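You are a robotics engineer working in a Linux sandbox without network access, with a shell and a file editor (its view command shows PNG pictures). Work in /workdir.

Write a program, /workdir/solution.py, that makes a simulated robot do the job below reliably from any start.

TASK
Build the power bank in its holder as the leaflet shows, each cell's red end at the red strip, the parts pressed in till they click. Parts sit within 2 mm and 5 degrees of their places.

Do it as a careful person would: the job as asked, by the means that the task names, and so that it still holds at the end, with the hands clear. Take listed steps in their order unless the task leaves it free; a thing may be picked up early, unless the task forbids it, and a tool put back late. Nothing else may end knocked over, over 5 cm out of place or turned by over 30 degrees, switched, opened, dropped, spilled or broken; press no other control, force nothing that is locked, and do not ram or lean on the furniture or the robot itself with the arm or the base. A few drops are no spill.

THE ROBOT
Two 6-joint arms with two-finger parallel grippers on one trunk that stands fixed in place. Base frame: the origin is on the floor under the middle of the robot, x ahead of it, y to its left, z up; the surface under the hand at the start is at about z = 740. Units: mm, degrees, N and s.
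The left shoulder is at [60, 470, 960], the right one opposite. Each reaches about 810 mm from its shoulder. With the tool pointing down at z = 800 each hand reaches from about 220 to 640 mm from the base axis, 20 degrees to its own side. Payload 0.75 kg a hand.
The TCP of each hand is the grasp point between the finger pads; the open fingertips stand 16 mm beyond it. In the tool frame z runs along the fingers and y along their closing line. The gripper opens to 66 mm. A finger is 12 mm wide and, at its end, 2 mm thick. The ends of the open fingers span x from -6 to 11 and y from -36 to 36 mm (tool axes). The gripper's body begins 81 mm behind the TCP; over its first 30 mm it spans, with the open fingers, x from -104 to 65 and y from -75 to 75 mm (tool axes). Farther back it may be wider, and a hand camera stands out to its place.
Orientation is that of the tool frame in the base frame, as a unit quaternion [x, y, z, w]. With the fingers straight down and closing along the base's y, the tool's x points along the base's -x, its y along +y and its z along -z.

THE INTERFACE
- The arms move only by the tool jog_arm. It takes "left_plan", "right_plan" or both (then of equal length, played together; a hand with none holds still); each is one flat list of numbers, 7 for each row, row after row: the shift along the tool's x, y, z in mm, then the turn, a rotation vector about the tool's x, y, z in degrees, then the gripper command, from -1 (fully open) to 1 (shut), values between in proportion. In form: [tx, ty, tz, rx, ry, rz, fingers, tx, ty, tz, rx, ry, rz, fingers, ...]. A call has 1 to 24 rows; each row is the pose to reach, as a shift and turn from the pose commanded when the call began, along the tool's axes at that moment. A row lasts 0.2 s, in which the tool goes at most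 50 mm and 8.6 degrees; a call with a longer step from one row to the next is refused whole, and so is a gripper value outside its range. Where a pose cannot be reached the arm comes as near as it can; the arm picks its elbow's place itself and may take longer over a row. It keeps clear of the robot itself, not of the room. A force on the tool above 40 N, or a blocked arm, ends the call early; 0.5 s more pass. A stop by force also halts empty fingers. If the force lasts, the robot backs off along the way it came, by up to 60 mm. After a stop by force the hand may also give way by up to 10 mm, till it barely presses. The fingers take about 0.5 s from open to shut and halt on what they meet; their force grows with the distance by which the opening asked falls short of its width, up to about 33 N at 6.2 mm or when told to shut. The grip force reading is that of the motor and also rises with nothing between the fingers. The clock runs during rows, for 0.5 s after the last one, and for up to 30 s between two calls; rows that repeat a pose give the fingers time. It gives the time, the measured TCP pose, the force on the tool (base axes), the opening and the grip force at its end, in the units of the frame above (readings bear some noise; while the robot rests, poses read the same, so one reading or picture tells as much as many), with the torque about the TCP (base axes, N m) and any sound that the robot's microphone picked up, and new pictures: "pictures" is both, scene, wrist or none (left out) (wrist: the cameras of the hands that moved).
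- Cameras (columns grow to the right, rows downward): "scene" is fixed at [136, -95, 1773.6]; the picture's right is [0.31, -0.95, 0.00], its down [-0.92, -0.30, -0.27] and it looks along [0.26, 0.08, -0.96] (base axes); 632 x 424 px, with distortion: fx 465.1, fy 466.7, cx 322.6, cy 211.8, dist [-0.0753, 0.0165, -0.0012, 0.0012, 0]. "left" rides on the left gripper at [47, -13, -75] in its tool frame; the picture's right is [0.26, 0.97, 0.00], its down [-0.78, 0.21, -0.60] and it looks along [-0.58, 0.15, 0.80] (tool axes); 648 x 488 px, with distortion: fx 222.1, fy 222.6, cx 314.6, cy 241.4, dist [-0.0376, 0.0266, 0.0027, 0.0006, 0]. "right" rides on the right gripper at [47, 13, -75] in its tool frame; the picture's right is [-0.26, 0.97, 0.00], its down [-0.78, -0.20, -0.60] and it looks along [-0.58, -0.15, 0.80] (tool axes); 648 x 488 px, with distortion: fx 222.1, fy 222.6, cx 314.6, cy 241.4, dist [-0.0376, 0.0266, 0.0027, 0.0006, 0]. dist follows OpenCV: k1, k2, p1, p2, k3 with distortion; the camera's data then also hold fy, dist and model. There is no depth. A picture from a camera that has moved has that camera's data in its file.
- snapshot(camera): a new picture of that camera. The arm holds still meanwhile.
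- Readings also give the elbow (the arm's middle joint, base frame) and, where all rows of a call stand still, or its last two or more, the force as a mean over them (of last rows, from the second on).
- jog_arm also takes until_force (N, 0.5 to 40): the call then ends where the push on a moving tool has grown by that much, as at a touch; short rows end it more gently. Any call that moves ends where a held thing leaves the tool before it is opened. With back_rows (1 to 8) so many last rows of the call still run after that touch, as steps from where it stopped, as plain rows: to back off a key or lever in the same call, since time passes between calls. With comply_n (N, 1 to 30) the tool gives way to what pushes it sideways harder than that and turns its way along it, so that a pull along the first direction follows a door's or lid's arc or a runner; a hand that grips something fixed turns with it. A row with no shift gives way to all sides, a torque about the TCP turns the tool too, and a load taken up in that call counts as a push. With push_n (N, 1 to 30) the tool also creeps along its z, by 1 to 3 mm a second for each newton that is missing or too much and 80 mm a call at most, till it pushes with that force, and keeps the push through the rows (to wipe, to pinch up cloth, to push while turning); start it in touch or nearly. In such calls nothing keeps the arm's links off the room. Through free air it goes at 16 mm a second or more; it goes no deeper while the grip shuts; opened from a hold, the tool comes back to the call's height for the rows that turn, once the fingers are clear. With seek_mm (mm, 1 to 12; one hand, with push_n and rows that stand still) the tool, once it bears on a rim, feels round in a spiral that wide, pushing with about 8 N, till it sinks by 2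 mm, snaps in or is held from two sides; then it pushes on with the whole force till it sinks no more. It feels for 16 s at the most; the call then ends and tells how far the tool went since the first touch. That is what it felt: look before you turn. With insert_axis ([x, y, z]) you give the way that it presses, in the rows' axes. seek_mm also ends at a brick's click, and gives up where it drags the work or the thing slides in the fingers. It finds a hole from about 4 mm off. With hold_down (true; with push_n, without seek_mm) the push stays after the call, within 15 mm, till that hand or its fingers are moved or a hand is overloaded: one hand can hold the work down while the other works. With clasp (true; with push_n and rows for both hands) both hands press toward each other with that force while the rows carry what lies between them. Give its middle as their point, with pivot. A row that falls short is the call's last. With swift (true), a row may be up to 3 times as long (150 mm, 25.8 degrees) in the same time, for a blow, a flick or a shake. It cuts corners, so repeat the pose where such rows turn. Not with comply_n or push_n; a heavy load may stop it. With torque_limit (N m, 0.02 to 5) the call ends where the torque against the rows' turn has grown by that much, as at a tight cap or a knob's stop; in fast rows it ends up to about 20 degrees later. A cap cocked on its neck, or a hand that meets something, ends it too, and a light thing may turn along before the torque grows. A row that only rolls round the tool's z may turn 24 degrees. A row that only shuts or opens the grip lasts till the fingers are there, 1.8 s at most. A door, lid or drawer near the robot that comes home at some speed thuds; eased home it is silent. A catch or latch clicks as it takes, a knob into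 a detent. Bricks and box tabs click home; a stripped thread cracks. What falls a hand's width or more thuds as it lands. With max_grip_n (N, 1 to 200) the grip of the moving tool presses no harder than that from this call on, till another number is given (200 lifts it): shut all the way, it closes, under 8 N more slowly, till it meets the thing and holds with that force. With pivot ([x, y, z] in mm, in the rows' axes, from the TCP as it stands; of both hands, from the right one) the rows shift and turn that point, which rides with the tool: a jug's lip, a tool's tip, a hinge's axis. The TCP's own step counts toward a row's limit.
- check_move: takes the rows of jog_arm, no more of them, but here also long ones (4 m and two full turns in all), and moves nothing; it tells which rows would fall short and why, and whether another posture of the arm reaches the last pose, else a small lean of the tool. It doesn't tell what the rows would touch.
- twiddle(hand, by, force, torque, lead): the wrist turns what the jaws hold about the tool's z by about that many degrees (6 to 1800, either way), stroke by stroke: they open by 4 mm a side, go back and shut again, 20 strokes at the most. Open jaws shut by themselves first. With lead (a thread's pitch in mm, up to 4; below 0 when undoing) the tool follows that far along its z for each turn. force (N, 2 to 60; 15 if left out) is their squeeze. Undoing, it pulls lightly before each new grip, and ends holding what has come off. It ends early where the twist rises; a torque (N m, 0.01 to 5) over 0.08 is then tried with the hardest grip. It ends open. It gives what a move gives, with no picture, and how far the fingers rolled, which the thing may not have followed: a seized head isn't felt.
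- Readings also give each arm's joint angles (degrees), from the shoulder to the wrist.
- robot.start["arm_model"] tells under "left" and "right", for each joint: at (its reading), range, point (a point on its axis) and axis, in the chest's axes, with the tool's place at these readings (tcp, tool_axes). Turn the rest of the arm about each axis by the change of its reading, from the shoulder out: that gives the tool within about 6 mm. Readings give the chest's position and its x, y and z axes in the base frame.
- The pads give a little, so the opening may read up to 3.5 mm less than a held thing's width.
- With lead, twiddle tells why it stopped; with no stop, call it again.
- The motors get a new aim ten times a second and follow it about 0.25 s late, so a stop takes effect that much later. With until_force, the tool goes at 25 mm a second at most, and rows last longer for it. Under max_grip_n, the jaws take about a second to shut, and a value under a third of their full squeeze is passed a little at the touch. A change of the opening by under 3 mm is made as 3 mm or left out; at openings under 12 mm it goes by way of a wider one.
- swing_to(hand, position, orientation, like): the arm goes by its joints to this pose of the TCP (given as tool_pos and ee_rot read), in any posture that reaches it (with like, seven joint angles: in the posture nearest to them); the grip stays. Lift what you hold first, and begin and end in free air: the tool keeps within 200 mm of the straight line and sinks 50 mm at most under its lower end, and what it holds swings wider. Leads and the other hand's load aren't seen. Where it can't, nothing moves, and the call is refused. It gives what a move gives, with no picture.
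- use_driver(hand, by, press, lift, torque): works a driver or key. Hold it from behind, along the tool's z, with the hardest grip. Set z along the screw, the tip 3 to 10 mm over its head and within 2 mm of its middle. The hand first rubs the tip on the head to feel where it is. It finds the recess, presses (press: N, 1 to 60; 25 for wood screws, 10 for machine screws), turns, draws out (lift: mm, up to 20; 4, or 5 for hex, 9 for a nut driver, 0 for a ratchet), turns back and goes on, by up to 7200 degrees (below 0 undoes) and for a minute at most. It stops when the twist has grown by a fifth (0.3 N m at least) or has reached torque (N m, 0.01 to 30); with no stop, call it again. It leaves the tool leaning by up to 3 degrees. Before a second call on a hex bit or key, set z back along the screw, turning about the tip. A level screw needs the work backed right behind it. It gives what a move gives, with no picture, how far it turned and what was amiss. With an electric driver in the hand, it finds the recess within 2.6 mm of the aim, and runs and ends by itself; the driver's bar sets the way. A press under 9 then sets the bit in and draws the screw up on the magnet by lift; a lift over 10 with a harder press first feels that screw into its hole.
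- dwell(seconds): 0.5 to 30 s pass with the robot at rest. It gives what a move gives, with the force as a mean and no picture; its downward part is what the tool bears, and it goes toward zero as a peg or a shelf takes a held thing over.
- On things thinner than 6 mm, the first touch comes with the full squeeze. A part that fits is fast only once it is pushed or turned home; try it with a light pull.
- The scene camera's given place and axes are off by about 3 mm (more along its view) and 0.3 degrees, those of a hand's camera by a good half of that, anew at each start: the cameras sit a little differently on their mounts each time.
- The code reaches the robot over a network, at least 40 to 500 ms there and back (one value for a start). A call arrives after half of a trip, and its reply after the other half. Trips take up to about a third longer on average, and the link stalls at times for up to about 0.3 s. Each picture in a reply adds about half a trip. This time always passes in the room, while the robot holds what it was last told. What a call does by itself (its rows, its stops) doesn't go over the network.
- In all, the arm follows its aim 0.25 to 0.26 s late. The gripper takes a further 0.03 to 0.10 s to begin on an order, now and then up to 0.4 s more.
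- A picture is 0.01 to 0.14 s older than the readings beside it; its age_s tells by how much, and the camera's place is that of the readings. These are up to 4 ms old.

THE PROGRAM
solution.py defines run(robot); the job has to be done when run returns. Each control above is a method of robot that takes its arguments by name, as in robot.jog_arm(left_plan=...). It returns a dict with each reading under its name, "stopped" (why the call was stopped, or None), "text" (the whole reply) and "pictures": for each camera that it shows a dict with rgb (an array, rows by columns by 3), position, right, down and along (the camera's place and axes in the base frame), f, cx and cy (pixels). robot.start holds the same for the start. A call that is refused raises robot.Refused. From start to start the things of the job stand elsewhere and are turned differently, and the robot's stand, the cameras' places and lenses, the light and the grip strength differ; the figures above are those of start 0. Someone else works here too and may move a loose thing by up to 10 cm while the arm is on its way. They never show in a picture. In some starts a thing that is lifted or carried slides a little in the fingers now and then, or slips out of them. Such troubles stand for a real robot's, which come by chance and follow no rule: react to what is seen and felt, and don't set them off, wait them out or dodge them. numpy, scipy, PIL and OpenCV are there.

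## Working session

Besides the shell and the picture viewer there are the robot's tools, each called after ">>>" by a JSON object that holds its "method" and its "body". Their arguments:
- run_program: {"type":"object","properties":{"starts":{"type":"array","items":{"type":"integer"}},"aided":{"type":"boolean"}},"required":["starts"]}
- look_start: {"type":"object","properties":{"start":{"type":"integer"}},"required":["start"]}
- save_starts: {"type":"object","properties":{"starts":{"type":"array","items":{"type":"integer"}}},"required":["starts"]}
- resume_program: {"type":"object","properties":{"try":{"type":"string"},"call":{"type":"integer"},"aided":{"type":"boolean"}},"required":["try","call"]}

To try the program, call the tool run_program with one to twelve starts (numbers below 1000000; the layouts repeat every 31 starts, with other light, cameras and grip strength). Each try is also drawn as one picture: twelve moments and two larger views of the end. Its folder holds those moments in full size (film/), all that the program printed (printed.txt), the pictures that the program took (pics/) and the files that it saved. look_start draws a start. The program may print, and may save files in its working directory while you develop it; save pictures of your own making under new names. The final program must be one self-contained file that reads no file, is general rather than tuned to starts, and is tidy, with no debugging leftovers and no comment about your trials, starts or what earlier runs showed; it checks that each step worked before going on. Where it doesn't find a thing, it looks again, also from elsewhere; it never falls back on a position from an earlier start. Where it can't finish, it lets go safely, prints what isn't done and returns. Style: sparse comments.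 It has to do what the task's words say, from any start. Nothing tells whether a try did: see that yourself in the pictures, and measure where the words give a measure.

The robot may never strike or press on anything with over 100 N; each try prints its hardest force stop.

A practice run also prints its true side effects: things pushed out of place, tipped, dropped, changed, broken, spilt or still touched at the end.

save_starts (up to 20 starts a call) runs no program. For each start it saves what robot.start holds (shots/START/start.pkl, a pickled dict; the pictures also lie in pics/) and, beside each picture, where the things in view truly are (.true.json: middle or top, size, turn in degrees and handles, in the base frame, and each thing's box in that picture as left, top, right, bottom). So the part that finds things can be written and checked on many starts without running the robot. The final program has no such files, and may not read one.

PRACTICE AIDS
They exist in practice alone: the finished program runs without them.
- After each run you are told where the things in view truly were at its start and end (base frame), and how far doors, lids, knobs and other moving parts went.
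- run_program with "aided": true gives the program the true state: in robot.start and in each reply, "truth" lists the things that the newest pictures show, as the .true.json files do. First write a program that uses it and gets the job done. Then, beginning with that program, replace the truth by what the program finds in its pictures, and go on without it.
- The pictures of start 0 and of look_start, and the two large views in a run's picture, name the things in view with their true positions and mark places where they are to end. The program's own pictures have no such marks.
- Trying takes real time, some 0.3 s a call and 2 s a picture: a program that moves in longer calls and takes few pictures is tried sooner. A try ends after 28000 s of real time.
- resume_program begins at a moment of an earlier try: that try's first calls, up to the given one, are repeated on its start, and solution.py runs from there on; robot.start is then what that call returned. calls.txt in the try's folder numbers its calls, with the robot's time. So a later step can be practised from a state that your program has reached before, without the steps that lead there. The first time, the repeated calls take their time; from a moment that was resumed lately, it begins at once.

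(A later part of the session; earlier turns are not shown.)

```bash
cd /workdir && cat src/c_vision.py src/d_arm.py
```

```text
# ---------------------------------------------------------------- fitting shapes to pictures

CHROMA = np.array([[.58, .58, .58], [1.4, -1.4, 0], [.8, .8, -1.6]], np.float32)


class View:
    def __init__(self, picture, T=None):
        self.rgb = np.ascontiguousarray(picture['rgb'])
        u, _, v = np.linalg.svd(np.c_[picture['right'], picture['down'], picture['along']])
        self.read = pose(picture['position'], u @ v)
        self.T = self.read if T is None else T
        self.f = np.array([picture['f'], picture.get('fy', picture['f'])])
        self.centre = np.array([picture['cx'], picture['cy']])
        self.dist = np.array(picture.get('dist', np.zeros(5)), float)
        self.size = np.array(self.rgb.shape[1::-1])
        self.colours = cv2.transform(cv2.GaussianBlur(self.rgb.astype(np.float32), (0, 0), 0.6), CHROMA)

    def pixels(self, n):
        x, y = n[..., 0], n[..., 1]
        r = np.minimum(x * x + y * y, 9)
        k1, k2, p1, p2, k3 = self.dist
        g = 1 + r * (k1 + r * (k2 + r * k3))
        bent = np.stack([x * g + 2 * p1 * x * y + p2 * (r + 2 * x * x), y * g + p1 * (r + 2 * y * y) + 2 * p2 * x * y], -1)
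        return bent * self.f + self.centre

    def project(self, points):
        c = apply(inv(self.T), points)
        return self.pixels(c[..., :2] / np.maximum(c[..., 2:], 1e-3))

    def inside(self, pixels, margin=3):
        return ((pixels > margin) & (pixels < self.size - 1 - margin)).all(-1)

    def on_level(self, pixels, z):
        K = np.array([[self.f[0], 0, self.centre[0]], [0, self.f[1], self.centre[1]], [0, 0, 1]])
        n = cv2.undistortPoints(np.asarray(pixels, float).reshape(-1, 1, 2), K, self.dist)[:, 0]
        d = np.c_[n, np.ones(len(n))] @ self.T[:3, :3].T
        return self.T[:3, 3] + d * ((z - self.T[2, 3]) / np.minimum(d[:, 2], -1e-6))[:, None]

    def cast(self, bodies, n):
        """Depth, body, solid and expected colour along rays given in normalised picture coordinates."""
        depth, hit = np.full(len(n), 1e5), np.full((len(n), 2), -1)
        colour = np.tile(np.array(MAT, float), (len(n), 1))
        x, y = n.T.copy()
        for b, body in enumerate(bodies):
            shape, M = body.shape, inv(body.T) @ self.T
            c = apply(inv(M), shape.points)
            p = c[:, :2] / np.maximum(c[:, 2:], 1e-3)
            low, high = np.minimum.reduceat(p, shape.first), np.maximum.reduceat(p, shape.first)
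            near = np.flatnonzero(((n >= low.min(0)) & (n <= high.max(0))).all(1))
            if not len(near) or c[:, 2].max() < 1:
                continue
            rays, xs, ys = np.c_[n[near], np.ones(len(near))] @ M[:3, :3].T, x[near], y[near]
            for k, solid in enumerate(shape.solids):
                i = np.flatnonzero((xs >= low[k, 0]) & (xs <= high[k, 0]) & (ys >= low[k, 1]) & (ys <= high[k, 1]))
                if not len(i):
                    continue
                slope = rays[i] @ solid.normals.T + 1e-12
                t = -(solid.normals @ M[:3, 3] + solid.offsets) / slope
                entry = np.where(slope < 0, t, -1e9)
                face, t0 = entry.argmax(1), entry.max(1)
                ok = (t0 > 0) & (t0 < np.where(slope > 0, t, 1e9).min(1)) & (t0 < depth[near[i]])
                i = near[i[ok]]
                depth[i], hit[i] = t0[ok], (b, k)
                colour[i] = solid.colour * (0.68 + 0.32 * np.clip(solid.normals[face[ok]] @ body.T[2, :3], -0.5, 1))[:, None]
        return depth, hit, colour

    def edge_points(self, bodies, limit):
        """Visible points on the edges of the fitted bodies."""
        found = []
        for b, body in enumerate(bodies):
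            if not body.fitted:
                continue
            s, M = body.shape, inv(self.T) @ body.T
            eye = inv(M)[:3, 3] - s.a
            f1, f2 = (eye * s.n1).sum(1) > 0, (eye * s.n2).sum(1) > 0
            A, B = apply(M, s.a), apply(M, s.b)
            e = np.flatnonzero(((f1 != f2) | (f1 & s.sharp)) & (A[:, 2] > 12) & (B[:, 2] > 12))
            pa, pb = A[e, :2] / A[e, 2:], B[e, :2] / B[e, 2:]
            keep = self.inside(self.pixels((pa + pb) / 2), -10)
            e, along = e[keep], (pb - pa)[keep]
            total = np.r_[0, np.cumsum(norm(along) * self.f[0])]
            step = max(1.5, total[-1] / limit)
            at = np.arange(step / 2, total[-1], step)
            i = np.searchsorted(total, at) - 1
            u, e = (at - total[i]) / (total[i + 1] - total[i]), e[i]
            found.append(np.c_[A[e] + (B[e] - A[e]) * u[:, None], unit(along[i])[:, ::-1] * (-1, 1),
                               np.full(len(e), b), s.owner[e], e, u, np.full(len(e), step)])
        found = np.vstack(found)
        c, normal, own = found[:, :3], found[:, 3:5], found[:, 5:7]
        n = c[:, :2] / c[:, 2:]
        rays = n + np.array([-0.3, 0.3, -2.5, 2.5])[:, None, None] * normal / self.f[0]
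        depth, hit, colour = (a.reshape(4, len(n), *a.shape[1:]) for a in self.cast(bodies, rays.reshape(-1, 2)))
        hidden = ((depth < c[:, 2] - 2.5) & (hit[..., 0] != own[:, 0])).any(0)
        step = (colour[1] - colour[0]) @ CHROMA.T
        keep = self.inside(self.pixels(n)) & (hit[:2] == own).all(2).any(0) & ~hidden & (norm(step) > 14)
        return dict(c=c[keep], n=n[keep], normal=normal[keep], step=step[keep], body=own[keep, 0].astype(int),
                    edge=found[keep, 7].astype(int), u=found[keep, 8], length=found[keep, 9])

    def crossings(self, e, reach):
        """For each edge point, the likeliest places of its colour step along the normal, and their quality."""
        pitch = 0.5 if reach < 10 else 1.0
        k = np.arange(-reach - 2 * pitch, reach + 2.5 * pitch, pitch)
        tangent = e['normal'][:, None, ::-1] * (-1, 1)
        profile = 0
        for side in (-0.8, 0.8):
            at = self.pixels(e['n'][:, None] + (k[:, None] * e['normal'][:, None] + side * tangent) / self.f[0])
            profile = profile + cv2.remap(self.colours, at.astype(np.float32), None, cv2.INTER_CUBIC,
                                          borderMode=cv2.BORDER_REPLICATE) / 2
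        slope = (profile[:, 2:] - profile[:, :-2]) / (2 * pitch)
        g = (slope * unit(e['step'])[:, None]).sum(2)
        left, mid, right = g[:, :-2], g[:, 1:-1], g[:, 2:]
        cosine = mid / (norm(slope[:, 1:-1]) + 1)
        strength = np.maximum(mid, 0) / (0.06 * norm(e['step'])[:, None] + 1.5)
        quality = np.where((mid >= left) & (mid > right), np.maximum(cosine, 0) ** 4 * strength ** 2 / (1 + strength ** 2), 0)
        place = k[2:-2] + pitch * 0.5 * (left - right) / np.minimum(left - 2 * mid + right, -1e-6)
        best = np.argsort(-quality, axis=1)[:, :2 if reach < 5 else 4]
        return np.clip(np.take_along_axis(place, best, 1), -99, 99), np.take_along_axis(quality, best, 1)


def freedom(movers, about, shifts, turns):
    """How far views or bodies may move together: one standard deviation along and round each vector."""
    shifts, turns = (np.eye(3) * v if np.ndim(v) < 2 else np.reshape(v, (-1, 3)) for v in (shifts, turns))
    rows = [np.r_[v, 0, 0, 0] for v in shifts if norm(v)]
    rows += [np.r_[np.cross(about, w), w] for w in np.radians(turns) if norm(w)]
    return movers, np.array(rows).T


def settle(J, place, quality, weight, theta, delta, widths):
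    """Robust least squares for each row of delta, with the matches weighted anew at each width."""
    outer = (J[:, :, None] * J[:, None]).reshape(len(J), -1)
    for width in widths:
        w = quality * np.exp(-0.5 * ((place - (delta @ J.T)[..., None]) / width) ** 2)
        total = w.sum(2)
        gain = weight / (total + 0.15) / max(width, 0.8) ** 2
        H = ((gain * total) @ outer).reshape(len(delta), len(theta), -1) + np.eye(len(theta))
        delta = np.linalg.solve(H, ((gain * (w * place).sum(2)) @ J - theta)[..., None])[..., 0]
    score = np.log1p(total / 0.15) @ weight - 0.5 * ((theta + delta) ** 2).sum(1)
    best = score.argmax()
    return delta[best], H[best], score[best]


class Fit:
    """Moves views and bodies within their freedoms till the bodies' edges lie on those in the pictures."""

    def __init__(self, scenes, freedoms, reaches=(16, 6, 3), limit=700):
        count = sum(basis.shape[1] for _, basis in freedoms)
        self.maps, column = {}, 0
        for movers, basis in freedoms:
            for mover in movers:
                self.maps.setdefault(mover, np.zeros((6, count)))[:, column:column + basis.shape[1]] = basis
            column += basis.shape[1]
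        start = {mover: mover.T for mover in self.maps}
        self.theta, self.H, self.score = np.zeros(count), np.eye(count), 0
        for body in (b for _, bodies in scenes for b in bodies):
            body.support = body.seen = 0
        for reach in reaches:
            self.matches = [m for view, bodies in scenes if (m := self.match(view, bodies, reach, limit))]
            if not self.matches:
                return
            J, place, quality, weight = (np.concatenate([m[key] for m in self.matches])
                                         for key in ('J', 'place', 'quality', 'weight'))
            if reach > 8:
                i = np.arange(0, len(J), len(J) // 350 + 1)
                data = J[i], place[i], quality[i], weight[i] * len(J) / len(i), self.theta
                delta, _, _ = settle(*data, self.guesses(*data, reach), np.linspace(reach / 5, 1.2, 7))
            else:
                delta, self.H, self.score = settle(J, place, quality, weight, self.theta, np.zeros((1, count)),
                                                   np.linspace(reach / 3, reach / 5, 5))
            self.theta = self.theta + delta
            for mover, M in self.maps.items():
                mover.T = screw(M @ self.theta) @ start[mover]
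        for m in self.matches:
            m['miss'] = m['place'] - (m['J'] @ delta)[:, None]
            m['good'] = (m['quality'] * (np.abs(m['miss']) < 1.2)).max(1) > 0.25
            for b, body in enumerate(m['bodies']):
                body.seen += m['length'][m['body'] == b].sum()
                body.support += m['length'][(m['body'] == b) & m['good']].sum()

    def match(self, view, bodies, reach, limit):
        e = view.edge_points(bodies, limit)
        if not len(e['c']):
            return None
        e['place'], e['quality'] = view.crossings(e, reach)
        pull = np.c_[e['normal'], -(e['normal'] * e['n']).sum(1)] * view.f[0] / e['c'][:, 2:] @ view.T[:3, :3].T
        rate = np.c_[pull, np.cross(apply(view.T, e['c']), pull)]
        still = np.zeros((6, len(self.theta)))
        e['J'] = np.zeros((len(rate), len(self.theta)))
        for b, body in enumerate(bodies):
            e['J'][e['body'] == b] = rate[e['body'] == b] @ (self.maps.get(body, still) - self.maps.get(view, still))
        e['weight'] = np.minimum(e['length'], 6) / 4 * np.minimum(norm(e['step']) / 70, 1)
        return dict(e, view=view, bodies=bodies, pull=pull)

    @staticmethod
    def guesses(J, place, quality, weight, theta, reach):
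        draws = np.random.default_rng(0).normal(size=(2500, len(theta))) * np.linspace(0, 1.3, 2500)[:, None] ** 0.3
        k = np.arange(-reach - 6, reach + 7)
        table = (quality[:, None] * np.exp(-0.5 * ((place[:, None] - k[:, None]) / (reach / 6)) ** 2)).sum(2)
        bins = np.clip(np.rint(draws @ J.T).astype(int) - k[0], 0, len(k) - 1)
        score = np.log1p(table / 0.15)[np.arange(len(J)), bins] @ weight - 0.5 * ((theta + draws) ** 2).sum(1)
        return draws[np.r_[0, np.argsort(-score)[:24]]]

    def doubt(self, mover, point, other=None):
        """Covariance of the shift at a point and of the turn in degrees, of one mover against another."""
        M = self.maps.get(mover, 0) - self.maps.get(other, 0)
        M = np.r_[M[:3] + np.cross(M[3:].T, point).T, np.degrees(M[3:])]
        return M @ np.linalg.solve(self.H, M.T)


def share(body):
    """The part of a body's visible edges that the last fit found."""
    return body.support / (body.seen + 10)


# ---------------------------------------------------------------- the arms

UPPER, KINK, FORE, HAND = 305.85, 11.227, 300.0, 199.8
MOUNTS = {'left': pose((47.08, -12.48, -75.46), turn((-31.173, -23.963, 72.406))),
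          'right': pose((46.97, 12.46, -76.13), turn((-25.712, -33.354, 100.766)))}
LOWEST, HIGHEST = np.array([-120, -60, 24, -110, 10, -168]), np.array([120, 67.5, 160, 110, 118, 168])
STIFFNESS = np.array([0.75, 4.6, 3.96, 1.36, 0.65, 0.18])  # N m for each degree
PLAY = np.array([0.28, 0.78, 0.5, 0.18, 0.22, 0.35])  # degrees by which friction holds each joint back
ERROR_SIZES = np.r_[1, 1.5, 1.5, 3, 3, 3, 1e-3, 0.15, 0.3, 0.5, 0.7, 1e-3, 1, 1, 1.5, 0.3, 0.3, 0.3]
TIP = np.array([2.75, 0, 16])
OPEN = 66.0


class Setback(Exception):
    """A step did not work and has to be tried anew."""


def spin(axis, degrees):
    c, s = np.cos(np.radians(degrees)), np.sin(np.radians(degrees))
    i, j = (axis + 1) % 3, (axis + 2) % 3
    R = np.zeros(np.shape(degrees) + (3, 3))
    R[..., axis, axis], R[..., i, i], R[..., j, j], R[..., j, i], R[..., i, j] = 1, c, c, s, -s
    return R


def linkage(shoulder, q):
    """A point on each joint's axis, the axes and the tool's pose, for one or many rows of joint angles."""
    q = np.moveaxis(np.asarray(q, float), -1, 0)
    waist = spin(2, q[0])
    elbow = shoulder + UPPER * (waist @ spin(1, q[1] + KINK))[..., 2]
    fore = waist @ spin(1, q[1] + q[2]) @ spin(2, q[3])
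    wrist = elbow + FORE * fore[..., 2]
    T = np.zeros(q.shape[1:] + (4, 4))
    T[..., :3, :3] = fore @ spin(1, q[4]) @ spin(2, q[5])
    T[..., :3, 3], T[..., 3, 3] = wrist + HAND * T[..., :3, 2], 1
    points = np.stack(np.broadcast_arrays(shoulder, shoulder, elbow, wrist, wrist, wrist), -2)
    axes = np.stack([waist[..., 2], waist[..., 1], waist[..., 1], fore[..., 2], fore[..., 1], T[..., :3, 2]], -2)
    return points, axes, T


def angles(shoulder, T):
    """The joint angles for one or many poses of the tool; beyond its reach the arm is straight."""
    w = T[..., :3, 3] - HAND * T[..., :3, 2] - shoulder
    d = norm(w)
    waist, slope = np.degrees(np.arctan2(w[..., 1], w[..., 0])), np.degrees(np.arccos(w[..., 2] / d))
    upper = slope - np.degrees(np.arccos(np.clip((UPPER ** 2 + d * d - FORE ** 2) / (2 * UPPER * d), -1, 1)))
    fore = slope + np.degrees(np.arccos(np.clip((FORE ** 2 + d * d - UPPER ** 2) / (2 * FORE * d), -1, 1)))
    M = np.swapaxes(spin(2, waist) @ spin(1, fore), -1, -2) @ T[..., :3, :3]
    wrist = np.degrees([np.arctan2(M[..., 1, 2], M[..., 0, 2]), np.arccos(np.clip(M[..., 2, 2], -1, 1)),
                        np.arctan2(M[..., 2, 1], -M[..., 2, 0])])
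    return np.stack([waist, upper - KINK, fore - upper + KINK, *wrist], -1)


def weight_torques(points, axes, T):
    elbow, wrist = points[..., 2, :], points[..., 3, :]
    masses = ((0.8, (points[..., 0, :] + elbow) / 2, 1), (0.75, (elbow + wrist) / 2, 2), (1.0, T[..., :3, :] @ (15, 0, -120, 1), 5))
    return sum((np.cross(at[..., None, :] - points, -0.0098 * kg * Z) * axes).sum(-1) * (np.arange(6) <= last)
               for kg, at, last in masses)


class Arm:
    """One arm: where it truly is, and how far its aim must lead for its soft, sticky joints to follow."""

    def __init__(self, robot, side):
        self.robot, self.side = robot, side
        self.sign = 1 if side == 'left' else -1
        self.shoulder = np.array([60, 470 * self.sign, 960.0])
        self.mount, self.error = MOUNTS[side], np.zeros(len(ERROR_SIZES))
        self.play = np.c_[np.zeros(6), PLAY]
        self.play_doubt = np.tile(np.diag([0.3, 0.12]) ** 2, (6, 1, 1))
        self.read(robot.start)
        self.aim, self.grip, self.held, self.hold = self.q - self.sag(self.q), OPEN, None, None

    def read(self, reply):
        self.reply, self.opening = reply, reply[self.side + '_opening']
        q = np.delete(np.array(reply[self.side + '_joint angles'], float), 2) * (-self.sign, 1, 1, -self.sign, 1, -self.sign)
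        points, axes, T = linkage(self.shoulder, q)
        R = Rotation.from_quat(reply[self.side + '_ee_rot']).as_matrix()
        J = np.r_[np.radians(np.cross(axes, T[:3, 3] - points).T), 1.5 * axes.T, 1.5 * np.eye(6)]
        miss = np.r_[reply[self.side + '_tool_pos'] - T[:3, 3], 1.5 * turn_of(R @ T[:3, :3].T), np.zeros(6)]
        self.q = q + np.linalg.lstsq(J, miss, rcond=None)[0]

    def tool_at(self, q, error=None):
        e = self.error if error is None else error
        bent = q + e[:6] + e[6:12] * weight_torques(*linkage(self.shoulder, q))
        return linkage(self.shoulder, bent)[2] @ pose(e[12:15])

    def camera_at(self, q, error=None):
        e = self.error if error is None else error
        return self.tool_at(q, e) @ turned(self.mount, e[15:], TIP)

    def joints_for(self, T):
        q = angles(self.shoulder, T @ pose(-self.error[12:15])) - self.error[:6]
        return q - self.error[6:12] * weight_torques(*linkage(self.shoulder, q))

    @property
    def tool(self):
        return self.tool_at(self.q)

    @property
    def tip(self):
        return apply(self.tool, TIP)

    def sag(self, q):
        return self.play[:, 0] + (0, -0.05, 0.5, 0, 0.05, 0) + (0, 0.145, 0, 0, 0.5, 0) * weight_torques(*linkage(self.shoulder, q))

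    def give(self, q, force, at=TIP):
        """How far the joints' aims must lead for a point of the tool to push with a force."""
        points, axes, T = linkage(self.shoulder, q)
        return (np.cross(apply(T, at)[..., None, :] - points, np.asarray(force)[..., None, :] / 1000) * axes).sum(-1) / STIFFNESS

    def leads(self, path):
        """The aims that take the joints along a path, and the way each joint goes last."""
        path = np.vstack([self.q, path])
        ways = np.clip(np.diff(path, axis=0) / 0.02, -1, 1)
        ways = np.vstack([ways[0], ways])
        return path - self.sag(path) + ways * self.play[:, 1], ways[-1]

    def learn(self, before, ways):
        """Takes in how far each joint fell short of its aim in a free move."""
        travel = np.abs(self.q - before)
        drift = 0.03 + 0.008 * min(travel[:5].sum(), 25)
        miss = self.q - self.aim - self.sag(self.q) + ways * self.play[:, 1]
        for j in range(6):
            P = self.play_doubt[j] = self.play_doubt[j] + np.diag([drift, drift / 10]) ** 2
            h = np.array([1, -ways[j]])
            if abs(ways[j]) == 1 and travel[j] > 0.1:
                gain = P @ h / (h @ P @ h + 0.1 ** 2)
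                self.play[j] += gain * np.clip(miss[j], -1, 1)
                self.play_doubt[j] = P - np.outer(gain, h @ P)
        self.play[:, 1] = np.clip(self.play[:, 1], 0.03, 1.3)

    def line(self, T, step=10, start=None):
        """Joint angles along the straight way of the tool to a pose, slower toward the end."""
        start = self.tool if start is None else start
        far, angle = gap(start, T)
        u = np.linspace(0, 1, int(max(far / step, angle / 5)) + 3)[1:]
        return self.joints_for(np.array([blend(start, T, v) for v in 1 - (1 - u) ** 1.5]))

    def swing(self, aim):
        """Sets the aim outright, which rows cannot do."""
        T = linkage(self.shoulder, aim)[2]
        like = np.insert(aim * (-self.sign, 1, 1, -self.sign, 1, -self.sign), 2, 0)
        try:
            reply = self.robot.swing_to(hand=self.side, position=T[:3, 3].tolist(), like=like.tolist(),
                                        orientation=Rotation.from_matrix(T[:3, :3]).as_quat().tolist())
        except self.robot.Refused:
            return send({self: aim})
        self.read(reply)
        self.aim = self.q if reply['stopped'] else aim
        return reply


def hand(T, opening, fitted=False):
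    """The two fingers and the gripper's body."""
    return [Body(shape, T @ pose(Y * side * np.clip(opening, 0, OPEN) / 2), fitted) for shape, side in zip(FINGERS, SIDES)] + \
           [Body(PALM, T, False)]


def send(aims, pictures='none', **options):
    """Plays rows of joint aims for one arm or both, cut up so that the robot accepts them."""
    arms = list(aims)
    rows = np.stack([np.vstack([arm.aim, aims[arm]]) for arm in arms], 1)
    poses = [linkage(arm.shoulder, rows[:, k])[2] for k, arm in enumerate(arms)]
    steps = np.max([[max(np.divide(gap(A, B), (44, 7.8))) for A, B in zip(P, P[1:])] for P in poses], 0)
    steps = np.maximum(steps, np.abs(np.diff(rows, axis=0)).max((1, 2)) / 12)
    rows = np.vstack([np.linspace(a, b, int(n) + 2)[1:] for a, b, n in zip(rows, rows[1:], steps)])
    for start in range(0, len(rows), 24):
        now, plans = rows[start:start + 24], {}
        for k, arm in enumerate(arms):
            relative = inv(linkage(arm.shoulder, arm.aim)[2]) @ linkage(arm.shoulder, now[:, k])[2]
            fingers = np.full(len(now), 1 - 2 * np.clip(arm.grip / OPEN, 0, 1))
            plans[arm.side + '_plan'] = np.c_[relative[:, :3, 3], turn_of(relative), fingers].ravel().tolist()
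        reply = arms[0].robot.jog_arm(**plans, pictures=pictures if start + 24 >= len(rows) else 'none', **options)
        cut = reply['stopped'] or next((key for key in reply if 'out of reach' in key), None)
        for k, arm in enumerate(arms):
            arm.read(reply)
            arm.aim = arm.q if cut else now[-1, k]
        if cut:
            raise Setback(cut)
    return reply


def move(paths, pictures='none', free=True, wait=1):
    """Takes arms along their joint paths."""
    before, aims, ways = {arm: arm.q for arm in paths}, {}, {}
    rows = max(len(np.reshape(path, (-1, 6))) for path in paths.values()) + 1 + wait
    for arm, path in paths.items():
        lead, ways[arm] = arm.leads(np.reshape(path, (-1, 6)))
        aims[arm] = np.vstack([lead] + [lead[-1]] * (rows - len(lead)))
    reply = send(aims, pictures)
    for arm in paths if free else []:
        arm.learn(before[arm], ways[arm])
    return reply
```

```bash
cd /workdir && cat src/e_parts.py src/f_bench.py src/g_plan.py src/h_hands.py
```

```text
# ---------------------------------------------------------------- the parts: their places and the ways to hold them

def grasps(close, width, tips, tilts, rise=5, cost=0.0):
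    """Tool poses in a part's frame that pinch along an axis, tilted about it, with their widths and costs."""
    found = []
    for tip, tilt, flip in itertools.product(np.reshape(tips, (-1, 3)), tilts, SIDES):
        z = turn(close * tilt) @ -Z
        R = np.c_[np.cross(close * flip, z), close * flip, z]
        found.append((pose(tip + Z * rise * abs(np.sin(np.radians(tilt))) - R @ TIP, R), width, cost + abs(tip[0]) / 60))
    return found


def small_grasps(close, width, height):
    tilts = [0, 12, 24, 36, 42, 48, 54, 66, 78, 90]
    return [g for sign in SIDES for tilt in tilts[sign < 0:]
            for g in grasps(close, width, Z * height + turn(close * sign * tilt) @ Z * 1.2 * (tilt > 20), [sign * tilt], 0)]


TILTS = np.arange(-48, 49, 8)
HALF_TURN = [np.eye(4), flat(0, 0, 0, 180)]
LYING = [pose(rotation=turn(axis * 90)) for axis in (X, -X, Y, -Y)]


class Kind:
    """Symmetries leave a part looking the same; it is let go at most `drop` above its place."""

    def __init__(self, name, grips, symmetries, rests, drop):
        self.name, self.shape, self.symmetries, self.rests, self.drop = name, SHAPES[name], np.array(symmetries), rests, drop
        self.grips, self.widths, self.costs = (np.array([g[k] for g in grips]) for k in range(3))


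def strip_kind(name):
    return Kind(name, grasps(Y, 2, [(x, 0, 10.6) for x in (-56, -44, -22, 0, 22, 44, 56)], TILTS), HALF_TURN, [], 3)


KINDS = {kind.name: kind for kind in (
    Kind('charger', grasps(X, 34.9, (0, -7.5, 5), TILTS), [np.eye(4)], [np.eye(4)], 1),
    Kind('torch', small_grasps(X, 10, 7) + small_grasps(Y, 12, 7), HALF_TURN, [np.eye(4)] + LYING, 1),
    Kind('gauge', small_grasps(X, 26, 8) + small_grasps(Y, 11, 8), HALF_TURN, [np.eye(4)] + LYING[:2], 1),
    Kind('button', small_grasps(X, 9, 8.5), [flat(0, 0, 0, yaw) for yaw in range(0, 360, 15)], [np.eye(4), LYING[0]], 1),
    Kind('guard', grasps(Y, 3, [(x, 0, 10.4) for x in (-23, -12, 0, 12, 23)], TILTS), HALF_TURN, [], 3),
    strip_kind('red strip'), strip_kind('white strip'),
    Kind('cell', grasps(Y, 18, [(x, 0, -3) for x in (-12, 0, 12)], TILTS, 4), [pose(rotation=turn(X * a)) for a in (0, -10, 10, -20, 20, -30, 30)],
         [np.eye(4)], 10),
    Kind('lid', [], [np.eye(4)], [np.eye(4)], 0))}
BOARD = flat(0, POCKET, FLOOR, 0)
STEPS = [('charger', BOARD)] + [(name, BOARD @ flat(*SOCKETS[name][:2], 2.5, 0)) for name in ('torch', 'gauge', 'button')] + \
        [('guard', flat(0, SLOT, FLOOR, 0)), ('red strip', flat(34.1, 20.7, FLOOR, 90)), ('white strip', flat(-34.1, 20.7, FLOOR, 90))] + \
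        [('cell', flat(0, y, FLOOR + 9, 0)) for y in BAYS[::-1]] + [('lid', flat(0, 0, 25.4, 0))]


class Part(Body):
    def __init__(self, name, T):
        super().__init__(SHAPES[name], T)
        self.name, self.kind, self.seated = name, KINDS[name], False

    @property
    def foot(self):
        return apply(self.T, self.shape.points)[:, 2].min()


def resting(shape, T, level):
    """The pose raised or lowered till the shape stands on a level."""
    return shifted(T, Z * (level - apply(T, shape.points)[:, 2].min()))


def nearest_like(kind, T, other):
    """Of the poses that look the same as T, the one that is turned least from another."""
    if kind.name in ('cell', 'button'):
        axis = X if kind.name == 'cell' else Z
        return T @ pose(rotation=turn(axis * twist_about(inv(T) @ other, axis)))
    return min(T @ kind.symmetries, key=lambda S: gap(S, other)[1])


def twist_about(T, axis):
    q = Rotation.from_matrix(T[:3, :3]).as_quat()
    return wrap(2 * np.degrees(np.arctan2(q[:3] @ axis, q[3])))


# ---------------------------------------------------------------- the bench: what is where, and moving about

PARK = np.array([0, -10, 115, 0, 65, 0.0])
DOWN = np.diag([-1.0, 1, -1])
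BEHIND = Shape([Solid([(x + 0.4 * z, y, z) for x in (215, 400) for y in (-600, 900) for z in (0, 300)], PALE, True)], 400)
BESIDE = Shape([box(-300, 215, 530, 900, 0, 90, PALE, True)], 400)


def strain(q):
    """How awkward a posture is; endless where the joints do not allow it."""
    cost = (np.maximum(42 - q[..., 2], 0) / 10) ** 2 + (np.maximum(28 - q[..., 4], 0) / 8) ** 2 + \
        (np.maximum(q[..., 1] - 62, 0) / 4) ** 2 + (np.maximum(np.abs(q[..., 5]) - 158, 0) / 8) ** 2 + (q[..., 3] / 70) ** 2
    return np.where(((q > LOWEST) & (q < HIGHEST)).all(-1), cost, np.inf)


def pointed(arm, tip, tilt, roll=0.0, swing=0.0):
    """The tool with its tips at a point, leaning away from the shoulder."""
    R = turn(Z * (heading(np.asarray(tip) - arm.shoulder) + swing)) @ turn(-Y * tilt) @ DOWN @ turn(Z * (roll + swing))
    return pose(tip - R @ TIP, R)


def lowest(bodies):
    return min(apply(b.T, b.shape.points)[:, 2].min() for b in bodies)


class Bench:
    def __init__(self, robot):
        self.robot, self.arms = robot, [Arm(robot, 'left'), Arm(robot, 'right')]
        self.holder, self.parts, self.sightings = Body(SHAPES['holder'], flat(520, 0, TABLE, 0)), [], []

    def other(self, arm):
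        return self.arms[arm is self.arms[0]]

    def things(self, but=None):
        return [self.holder] + [p for p in self.parts if p is not but and all(p is not arm.held for arm in self.arms)]

    def obstacles(self, but=None):
        return self.things(but) + [Body(BEHIND, self.holder.T), Body(BESIDE, self.holder.T)]

    def loaded(self, arm, T):
        return hand(T, max(arm.opening, arm.grip)) + ([Body(arm.held.shape, T @ arm.hold)] if arm.held else [])

    def way(self, arm, q):
        """A joint path to q that arches over what is in between."""
        around = self.obstacles() + self.loaded(self.other(arm), self.other(arm).tool)

        def room(posture):
            bodies = self.loaded(arm, arm.tool_at(posture))
            return min(clearance(bodies, around, 20), lowest(bodies) - TABLE - 14)
        ends = room(arm.q) - 2, room(q) - 2
        far, angle = gap(arm.tool, arm.tool_at(q))
        u = np.linspace(0, 1, int(max(far / 30, angle / 6, np.abs(q - arm.q).max() / 6)) + 4)[1:]
        u = (u + u * u * (3 - 2 * u)) / 2
        need = np.minimum(18, np.minimum(ends[0] + 2 * far * u, ends[1] + 2 * far * (1 - u)))
        best = None
        for lift, fold in ((0, 0), (3, 0), (6, 0), (10, 4), (15, 10), (22, 20), (32, 30)):
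            path = arm.q + np.outer(u, q - arm.q) + np.outer(np.sin(np.pi * u).clip(0) ** 0.7, (0, -lift - fold / 2, fold, 0, 0, 0))
            worst = min(room(p) - n for p, n in zip(path, need))
            if best is None or worst > best[0]:
                best = worst, path
            if worst >= 0:
                break
        return best[1]

    def travel(self, arm, goal, pictures='none'):
        q = arm.joints_for(goal) if np.ndim(goal) == 2 else goal
        if not np.isfinite(strain(q)):
            raise Setback('a pose is out of reach')
        return move({arm: self.way(arm, q)}, pictures, wait=2)

    def park(self, arm):
        q = np.r_[PARK[:5], np.clip(arm.q[5], -150, 150)]
        if np.abs(q - arm.q).max() > 5:
            self.travel(arm, q)

    def view(self, arm):
        if arm.side not in arm.reply.get('pictures', {}):
            arm.reply = dict(arm.reply, pictures=self.robot.snapshot(camera=arm.side)['pictures'])
        return View(arm.reply['pictures'][arm.side], arm.camera_at(arm.q))

    def scene(self, arm, fitted):
        """All that an arm's camera may see, with only the given bodies fitted."""
        if arm.held:
            arm.held.T = arm.tool @ arm.hold
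        bodies = [self.holder] + self.parts
        for body in bodies:
            body.fitted = any(body is b for b in fitted)
        return bodies + hand(arm.tool, arm.opening)[:2]

    # ------------------------------------------------------------ calibration

    def find_mount(self, arm):
        """Finds the camera's place on the hand from the outlines of the fingers."""
        scenes = []
        for arm.grip in (24, 45, OPEN):
            send({arm: [arm.aim] * 3}, 'wrist')
            scenes.append((View(arm.reply['pictures'][arm.side], arm.mount), hand(np.eye(4), arm.opening, True)[:2]))
        views = [view for view, _ in scenes]
        Fit(scenes, [freedom(views, arm.mount[:3, 3], 2, 0.2)], (12, 5, 3))
        arm.mount = views[0].T

    def sight(self, arm, rough=False):
        """Fits the holder in the arm's picture and learns from it where the arm truly is."""
        view = self.view(arm)
        scene = self.scene(arm, [self.holder])
        size, reaches = ((12, 4), (40, 16, 6, 3)) if rough else ((2.5, 0.8), (12, 5, 3))
        fit = Fit([(view, scene)], [freedom([view], arm.tool[:3, 3], *size)], reaches)
        if share(self.holder) < 0.5 or self.holder.support < 300:
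            return None
        doubt = fit.doubt(view, self.holder.middle) + np.diag([0.3] * 3 + [0.15] * 3) ** 2
        self.sightings.append((arm, arm.q, inv(view.T) @ self.holder.T, np.linalg.inv(np.linalg.cholesky(doubt))))
        return view

    def calibrate(self, holder_free=False):
        """Adjusts the arms' errors, and at first the holder's place, to all sightings of the holder."""
        count, start = len(ERROR_SIZES), self.holder.T
        groups = [[np.array(column) for column in zip(*(s[1:] for s in self.sightings if s[0] is arm))] for arm in self.arms]

        def holder_at(x):
            return start @ flat(30 * x[-3], 30 * x[-2], 0, 5 * x[-1]) if holder_free else start

        def misses(x):
            found = [x]
            for k, (arm, group) in enumerate(zip(self.arms, groups)):
                if group:
                    q, relative, weight = group
                    E = arm.camera_at(q, x[k * count:(k + 1) * count] * ERROR_SIZES) @ relative @ inv(holder_at(x))
                    miss = np.c_[apply(E, self.holder.middle) - self.holder.middle, turn_of(E)]
                    found.append((weight @ miss[..., None]).ravel())
            return np.concatenate(found)
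        x = np.r_[np.concatenate([arm.error / ERROR_SIZES for arm in self.arms]), 0, 0, 0]
        for _ in range(3):
            r = misses(x)
            J = np.array([(misses(x + 1e-3 * d) - r) / 1e-3 for d in np.eye(len(x))]).T
            w = np.where(np.arange(len(r)) < len(x), 1, (1 + (r / 4) ** 2) ** -0.25)
            x = x - np.linalg.lstsq(J * w[:, None], r * w, rcond=None)[0]
        for k, arm in enumerate(self.arms):
            arm.error = x[k * count:(k + 1) * count] * ERROR_SIZES
        self.holder.T = holder_at(x)

    def tour(self, arm):
        """Looks at the holder in several postures."""
        for k, (roll, swing, height) in enumerate(((-150, 0, 130), (-90, 30, 90), (-30, -30, 110), (30, 25, 90), (90, -30, 80), (150, 10, 100))):
            tip = self.holder.middle + Z * (height - 15) - unit(self.holder.middle - arm.shoulder) * (1, 1, 0) * (20 + 60 * (abs(roll) < 60))
            options = np.array([arm.joints_for(pointed(arm, tip, tilt, roll, swing * s)) for tilt in range(10, 55, 5) for s in (1, 0.5, 0)])
            cost = strain(options) + np.arange(len(options)) * 0.1 + np.arange(len(options)) % 3
            if np.isfinite(cost.min()):
                self.travel(arm, options[cost.argmin()], 'wrist')
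                if self.sight(arm, sum(s[0] is arm for s in self.sightings) < 2):
                    self.calibrate(True)


# ---------------------------------------------------------------- planning how a part gets to its place

LEG = 6.0


class Step:
    """One arm with one grip, and the pose of the part at which it is taken or left."""

    def __init__(self, what, arm, grip, width, T, taker=None):
        self.what, self.arm, self.grip, self.width, self.T, self.taker = what, arm, grip, width, T, taker


class Planner:
    """Finds the cheapest chain of grips, with rests on the lid and handovers in the air, from a part to its place."""

    def __init__(self, bench, part, seat):
        self.bench, self.part, kind = bench, part, part.kind
        self.grips, self.widths, own = kind.grips, kind.widths, kind.costs
        self.bearer = next((arm for arm in bench.arms if arm.held is part), None)
        if self.bearer:
            self.grips, self.widths, own = np.r_[self.grips, [inv(self.bearer.hold)]], np.r_[self.widths, self.bearer.width], np.r_[own, 0]
        lid = next(p for p in bench.parts if p.name == 'lid')
        yaws = range(0, 360, 20)
        rests = [resting(part.shape, lid.T @ flat(0, y, 0, yaw) @ rest, lid.T[2, 3] + 13) for y in (-30, 15, 55) for rest in kind.rests
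                 for yaw in (yaws[:1] if part.name == 'button' and rest[2, 2] > 0.5 else yaws)
                 if part.name != 'cell' or abs(np.sin(np.radians(yaw))) < 0.7]
        self.poses = np.array([part.T, seat] + rests)[:, None] @ kind.symmetries
        floors = np.array([part.foot, TABLE] + [lid.T[2, 3] + 13] * len(rests))
        self.cost = np.stack([self.effort(arm, self.poses[:, :, None] @ self.grips, floors[:, None, None]) for arm in bench.arms], 2)
        self.cost[1] *= 2
        self.cost += own
        self.checked, self.hop = {}, np.full((2, len(own), len(own)), np.inf)
        if kind.shape.radius > 30:
            self.airs = np.array([flat(x, y, 850, yaw) for x in (370, 430) for y in (-70, 0, 70) for yaw in range(0, 360, 30)])
            self.air = np.array([self.effort(arm, self.airs[:, None] @ self.grips, TABLE) for arm in bench.arms])
            reach = np.array([np.concatenate([apply(b.T, b.shape.points)[:, 0] for b in hand(g, 20)]) for g in self.grips])
            apart = reach.min(1)[:, None] - reach.max(1)
            hop = (self.air[0][:, :, None] + self.air[1][:, None]).min(0) + np.where(np.maximum(apart, apart.T) > 10, LEG, np.inf)
            self.hop = np.array([hop, hop.T])

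    def effort(self, arm, tools, floor):
        """The cost of each pose of the tool, as far as that can be told without looking at the things around it."""
        up = tools[..., 2, :]
        tips = np.min([up[..., :3] @ (x, 0, 16) for x in (-2.2, 7.7)], 0) + up[..., 3] - np.abs(up[..., 1]) * (self.widths / 2 + 6)
        palm = (up[..., :3] @ PALM.points.T).min(-1) + up[..., 3]
        ok = (tips > floor + 0.7) & (palm > TABLE + 16) & (up[..., 2] < -0.5)
        T, cost = tools[ok], np.full(ok.shape, np.inf)
        tilt = np.degrees(np.arccos(-T[:, 2, 2].clip(-1, 1)))
        slant = np.degrees(np.arccos(T[:, 2, :3] @ unit(arm.mount[:3, 3] - TIP)))
        cost[ok] = np.maximum(strain(arm.joints_for(T)), strain(arm.joints_for(shifted(T, Z * 15)))) + \
            (tilt / 36) ** 2 + (slant / 55) ** 2 + (T[:, 2, 1] / 0.25) ** 2 + np.maximum(TABLE + 30 - palm[ok], 0) / 8
        return cost

    def fits(self, k, s, a, g):
        """Checks a grip against the things around a pose and adds the cost of a tight fit; false if that is news."""
        if (k, s, g) in self.checked:
            return True
        T, around = self.poses[k, s] @ self.grips[g], self.bench.obstacles(self.part)
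        if k == 1:
            drop = drop_for(self.bench, self.part, T, self.widths[g])
            extra = np.inf if drop is None else drop / 4
        else:
            bodies = [hand(shifted(T, Z * up), self.widths[g] + 9) for up in (0, 12)]
            room = min(min(clearance(b[:2], around), clearance(b[2:], around, 10) - 4) for b in bodies)
            extra = np.inf if room < 0.5 else (6 - room) ** 2 / 6
        self.checked[k, s, g] = extra
        self.cost[k, s, :, g] += extra
        return extra < 0.3

    def plan(self):
        """The steps to the part's place, or None."""
        while True:
            cost = self.cost.min(1)
            holding = [cost[1]]
            for _ in range(3):
                lying = (cost[2:] + holding[-1]).min((1, 2), initial=np.inf)
                rested = (cost[2:] + lying[:, None, None] + LEG).min(0, initial=np.inf)
                holding.append(np.minimum.reduce([cost[1], rested, (self.hop + holding[-1][::-1, None]).min(2)]))
            steps, uses = [], []

            def use(what, k, a, g):
                s = self.cost[k, :, a, g].argmin()
                uses.append((k, s, a, g))
                steps.append(Step(what, self.bench.arms[a], self.grips[g], self.widths[g], self.poses[k, s]))

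            def take(k, then):
                a, g = np.unravel_index((cost[k] + then).argmin(), then.shape)
                use('pick', k, a, g)
                return a, g
            a, g = (self.bench.arms.index(self.bearer), len(self.grips) - 1) if self.bearer else take(0, holding[-1])
            if not np.isfinite(holding[-1][a, g] + (0 if self.bearer else cost[0, a, g])):
                return None
            for then in holding[-2::-1]:
                rested = cost[2:, a, g] + (cost[2:] + then).min((1, 2), initial=np.inf) + LEG
                passed = self.hop[a, g] + then[1 - a]
                if cost[1, a, g] <= min(rested.min(initial=np.inf), passed.min()):
                    break
                if rested.min(initial=np.inf) < passed.min():
                    use('rest', rested.argmin() + 2, a, g)
                    a, g = take(rested.argmin() + 2, then)
                else:
                    h = passed.argmin()
                    T = self.airs[(self.air[a, :, g] + self.air[1 - a, :, h]).argmin()]
                    taker = Step('take', self.bench.arms[1 - a], self.grips[h], self.widths[h], T)
                    steps.append(Step('pass', self.bench.arms[a], self.grips[g], self.widths[g], T, taker))
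                    a, g = 1 - a, h
            use('seat', 1, a, g)
            if all([self.fits(*u) for u in uses]):
                return steps


def drop_for(bench, part, T, width):
    """How far above its place a part has to be let go for the fingers to have room."""
    around = bench.obstacles(part)
    for drop in np.arange(0, part.kind.drop + 0.1, 1.0):
        bodies = hand(shifted(T, Z * drop), width + 2)
        if clearance(bodies[:2], around, 2) > 0.3 and clearance(bodies[2:], around) > 4:
            return drop
    return None


# ---------------------------------------------------------------- taking and leaving parts

def hover(arm, T, height):
    """Joint angles above a pose, drawn in toward the shoulder where the arm would be too straight."""
    inward = unit((arm.shoulder - T[:3, 3]) * (1, 1, 0))
    q = arm.joints_for(np.array([shifted(T, Z * height + inward * d) for d in range(0, 60, 3)]))
    return q[(strain(q) + np.arange(len(q)) * 0.5).argmin()]


def settle_at(arm, T, within=0.8, tries=3):
    for _ in range(tries):
        if norm(arm.tip - apply(T, TIP)) < within:
            break
        move({arm: arm.joints_for(T)})


def squeeze(arm, grip, pictures='none', **options):
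    arm.grip = grip
    return send({arm: [arm.aim] * 3}, pictures, **options)


def find_hold(bench, arm, loose=1.0):
    """Fits the held part in the hand's picture; false if it is not seen there."""
    view, part, T = bench.view(arm), arm.held, arm.tool
    axes = T[:3, :3].T
    Fit([(view, bench.scene(arm, [part]))],
        [freedom([part], arm.tip, axes * np.array([[1.5 * loose], [0.3], [1.5 * loose]]), axes * np.array([[1], [3 * loose], [1]]))], (12, 5, 3))
    arm.hold = inv(T) @ part.T
    return share(part) > 0.4
```

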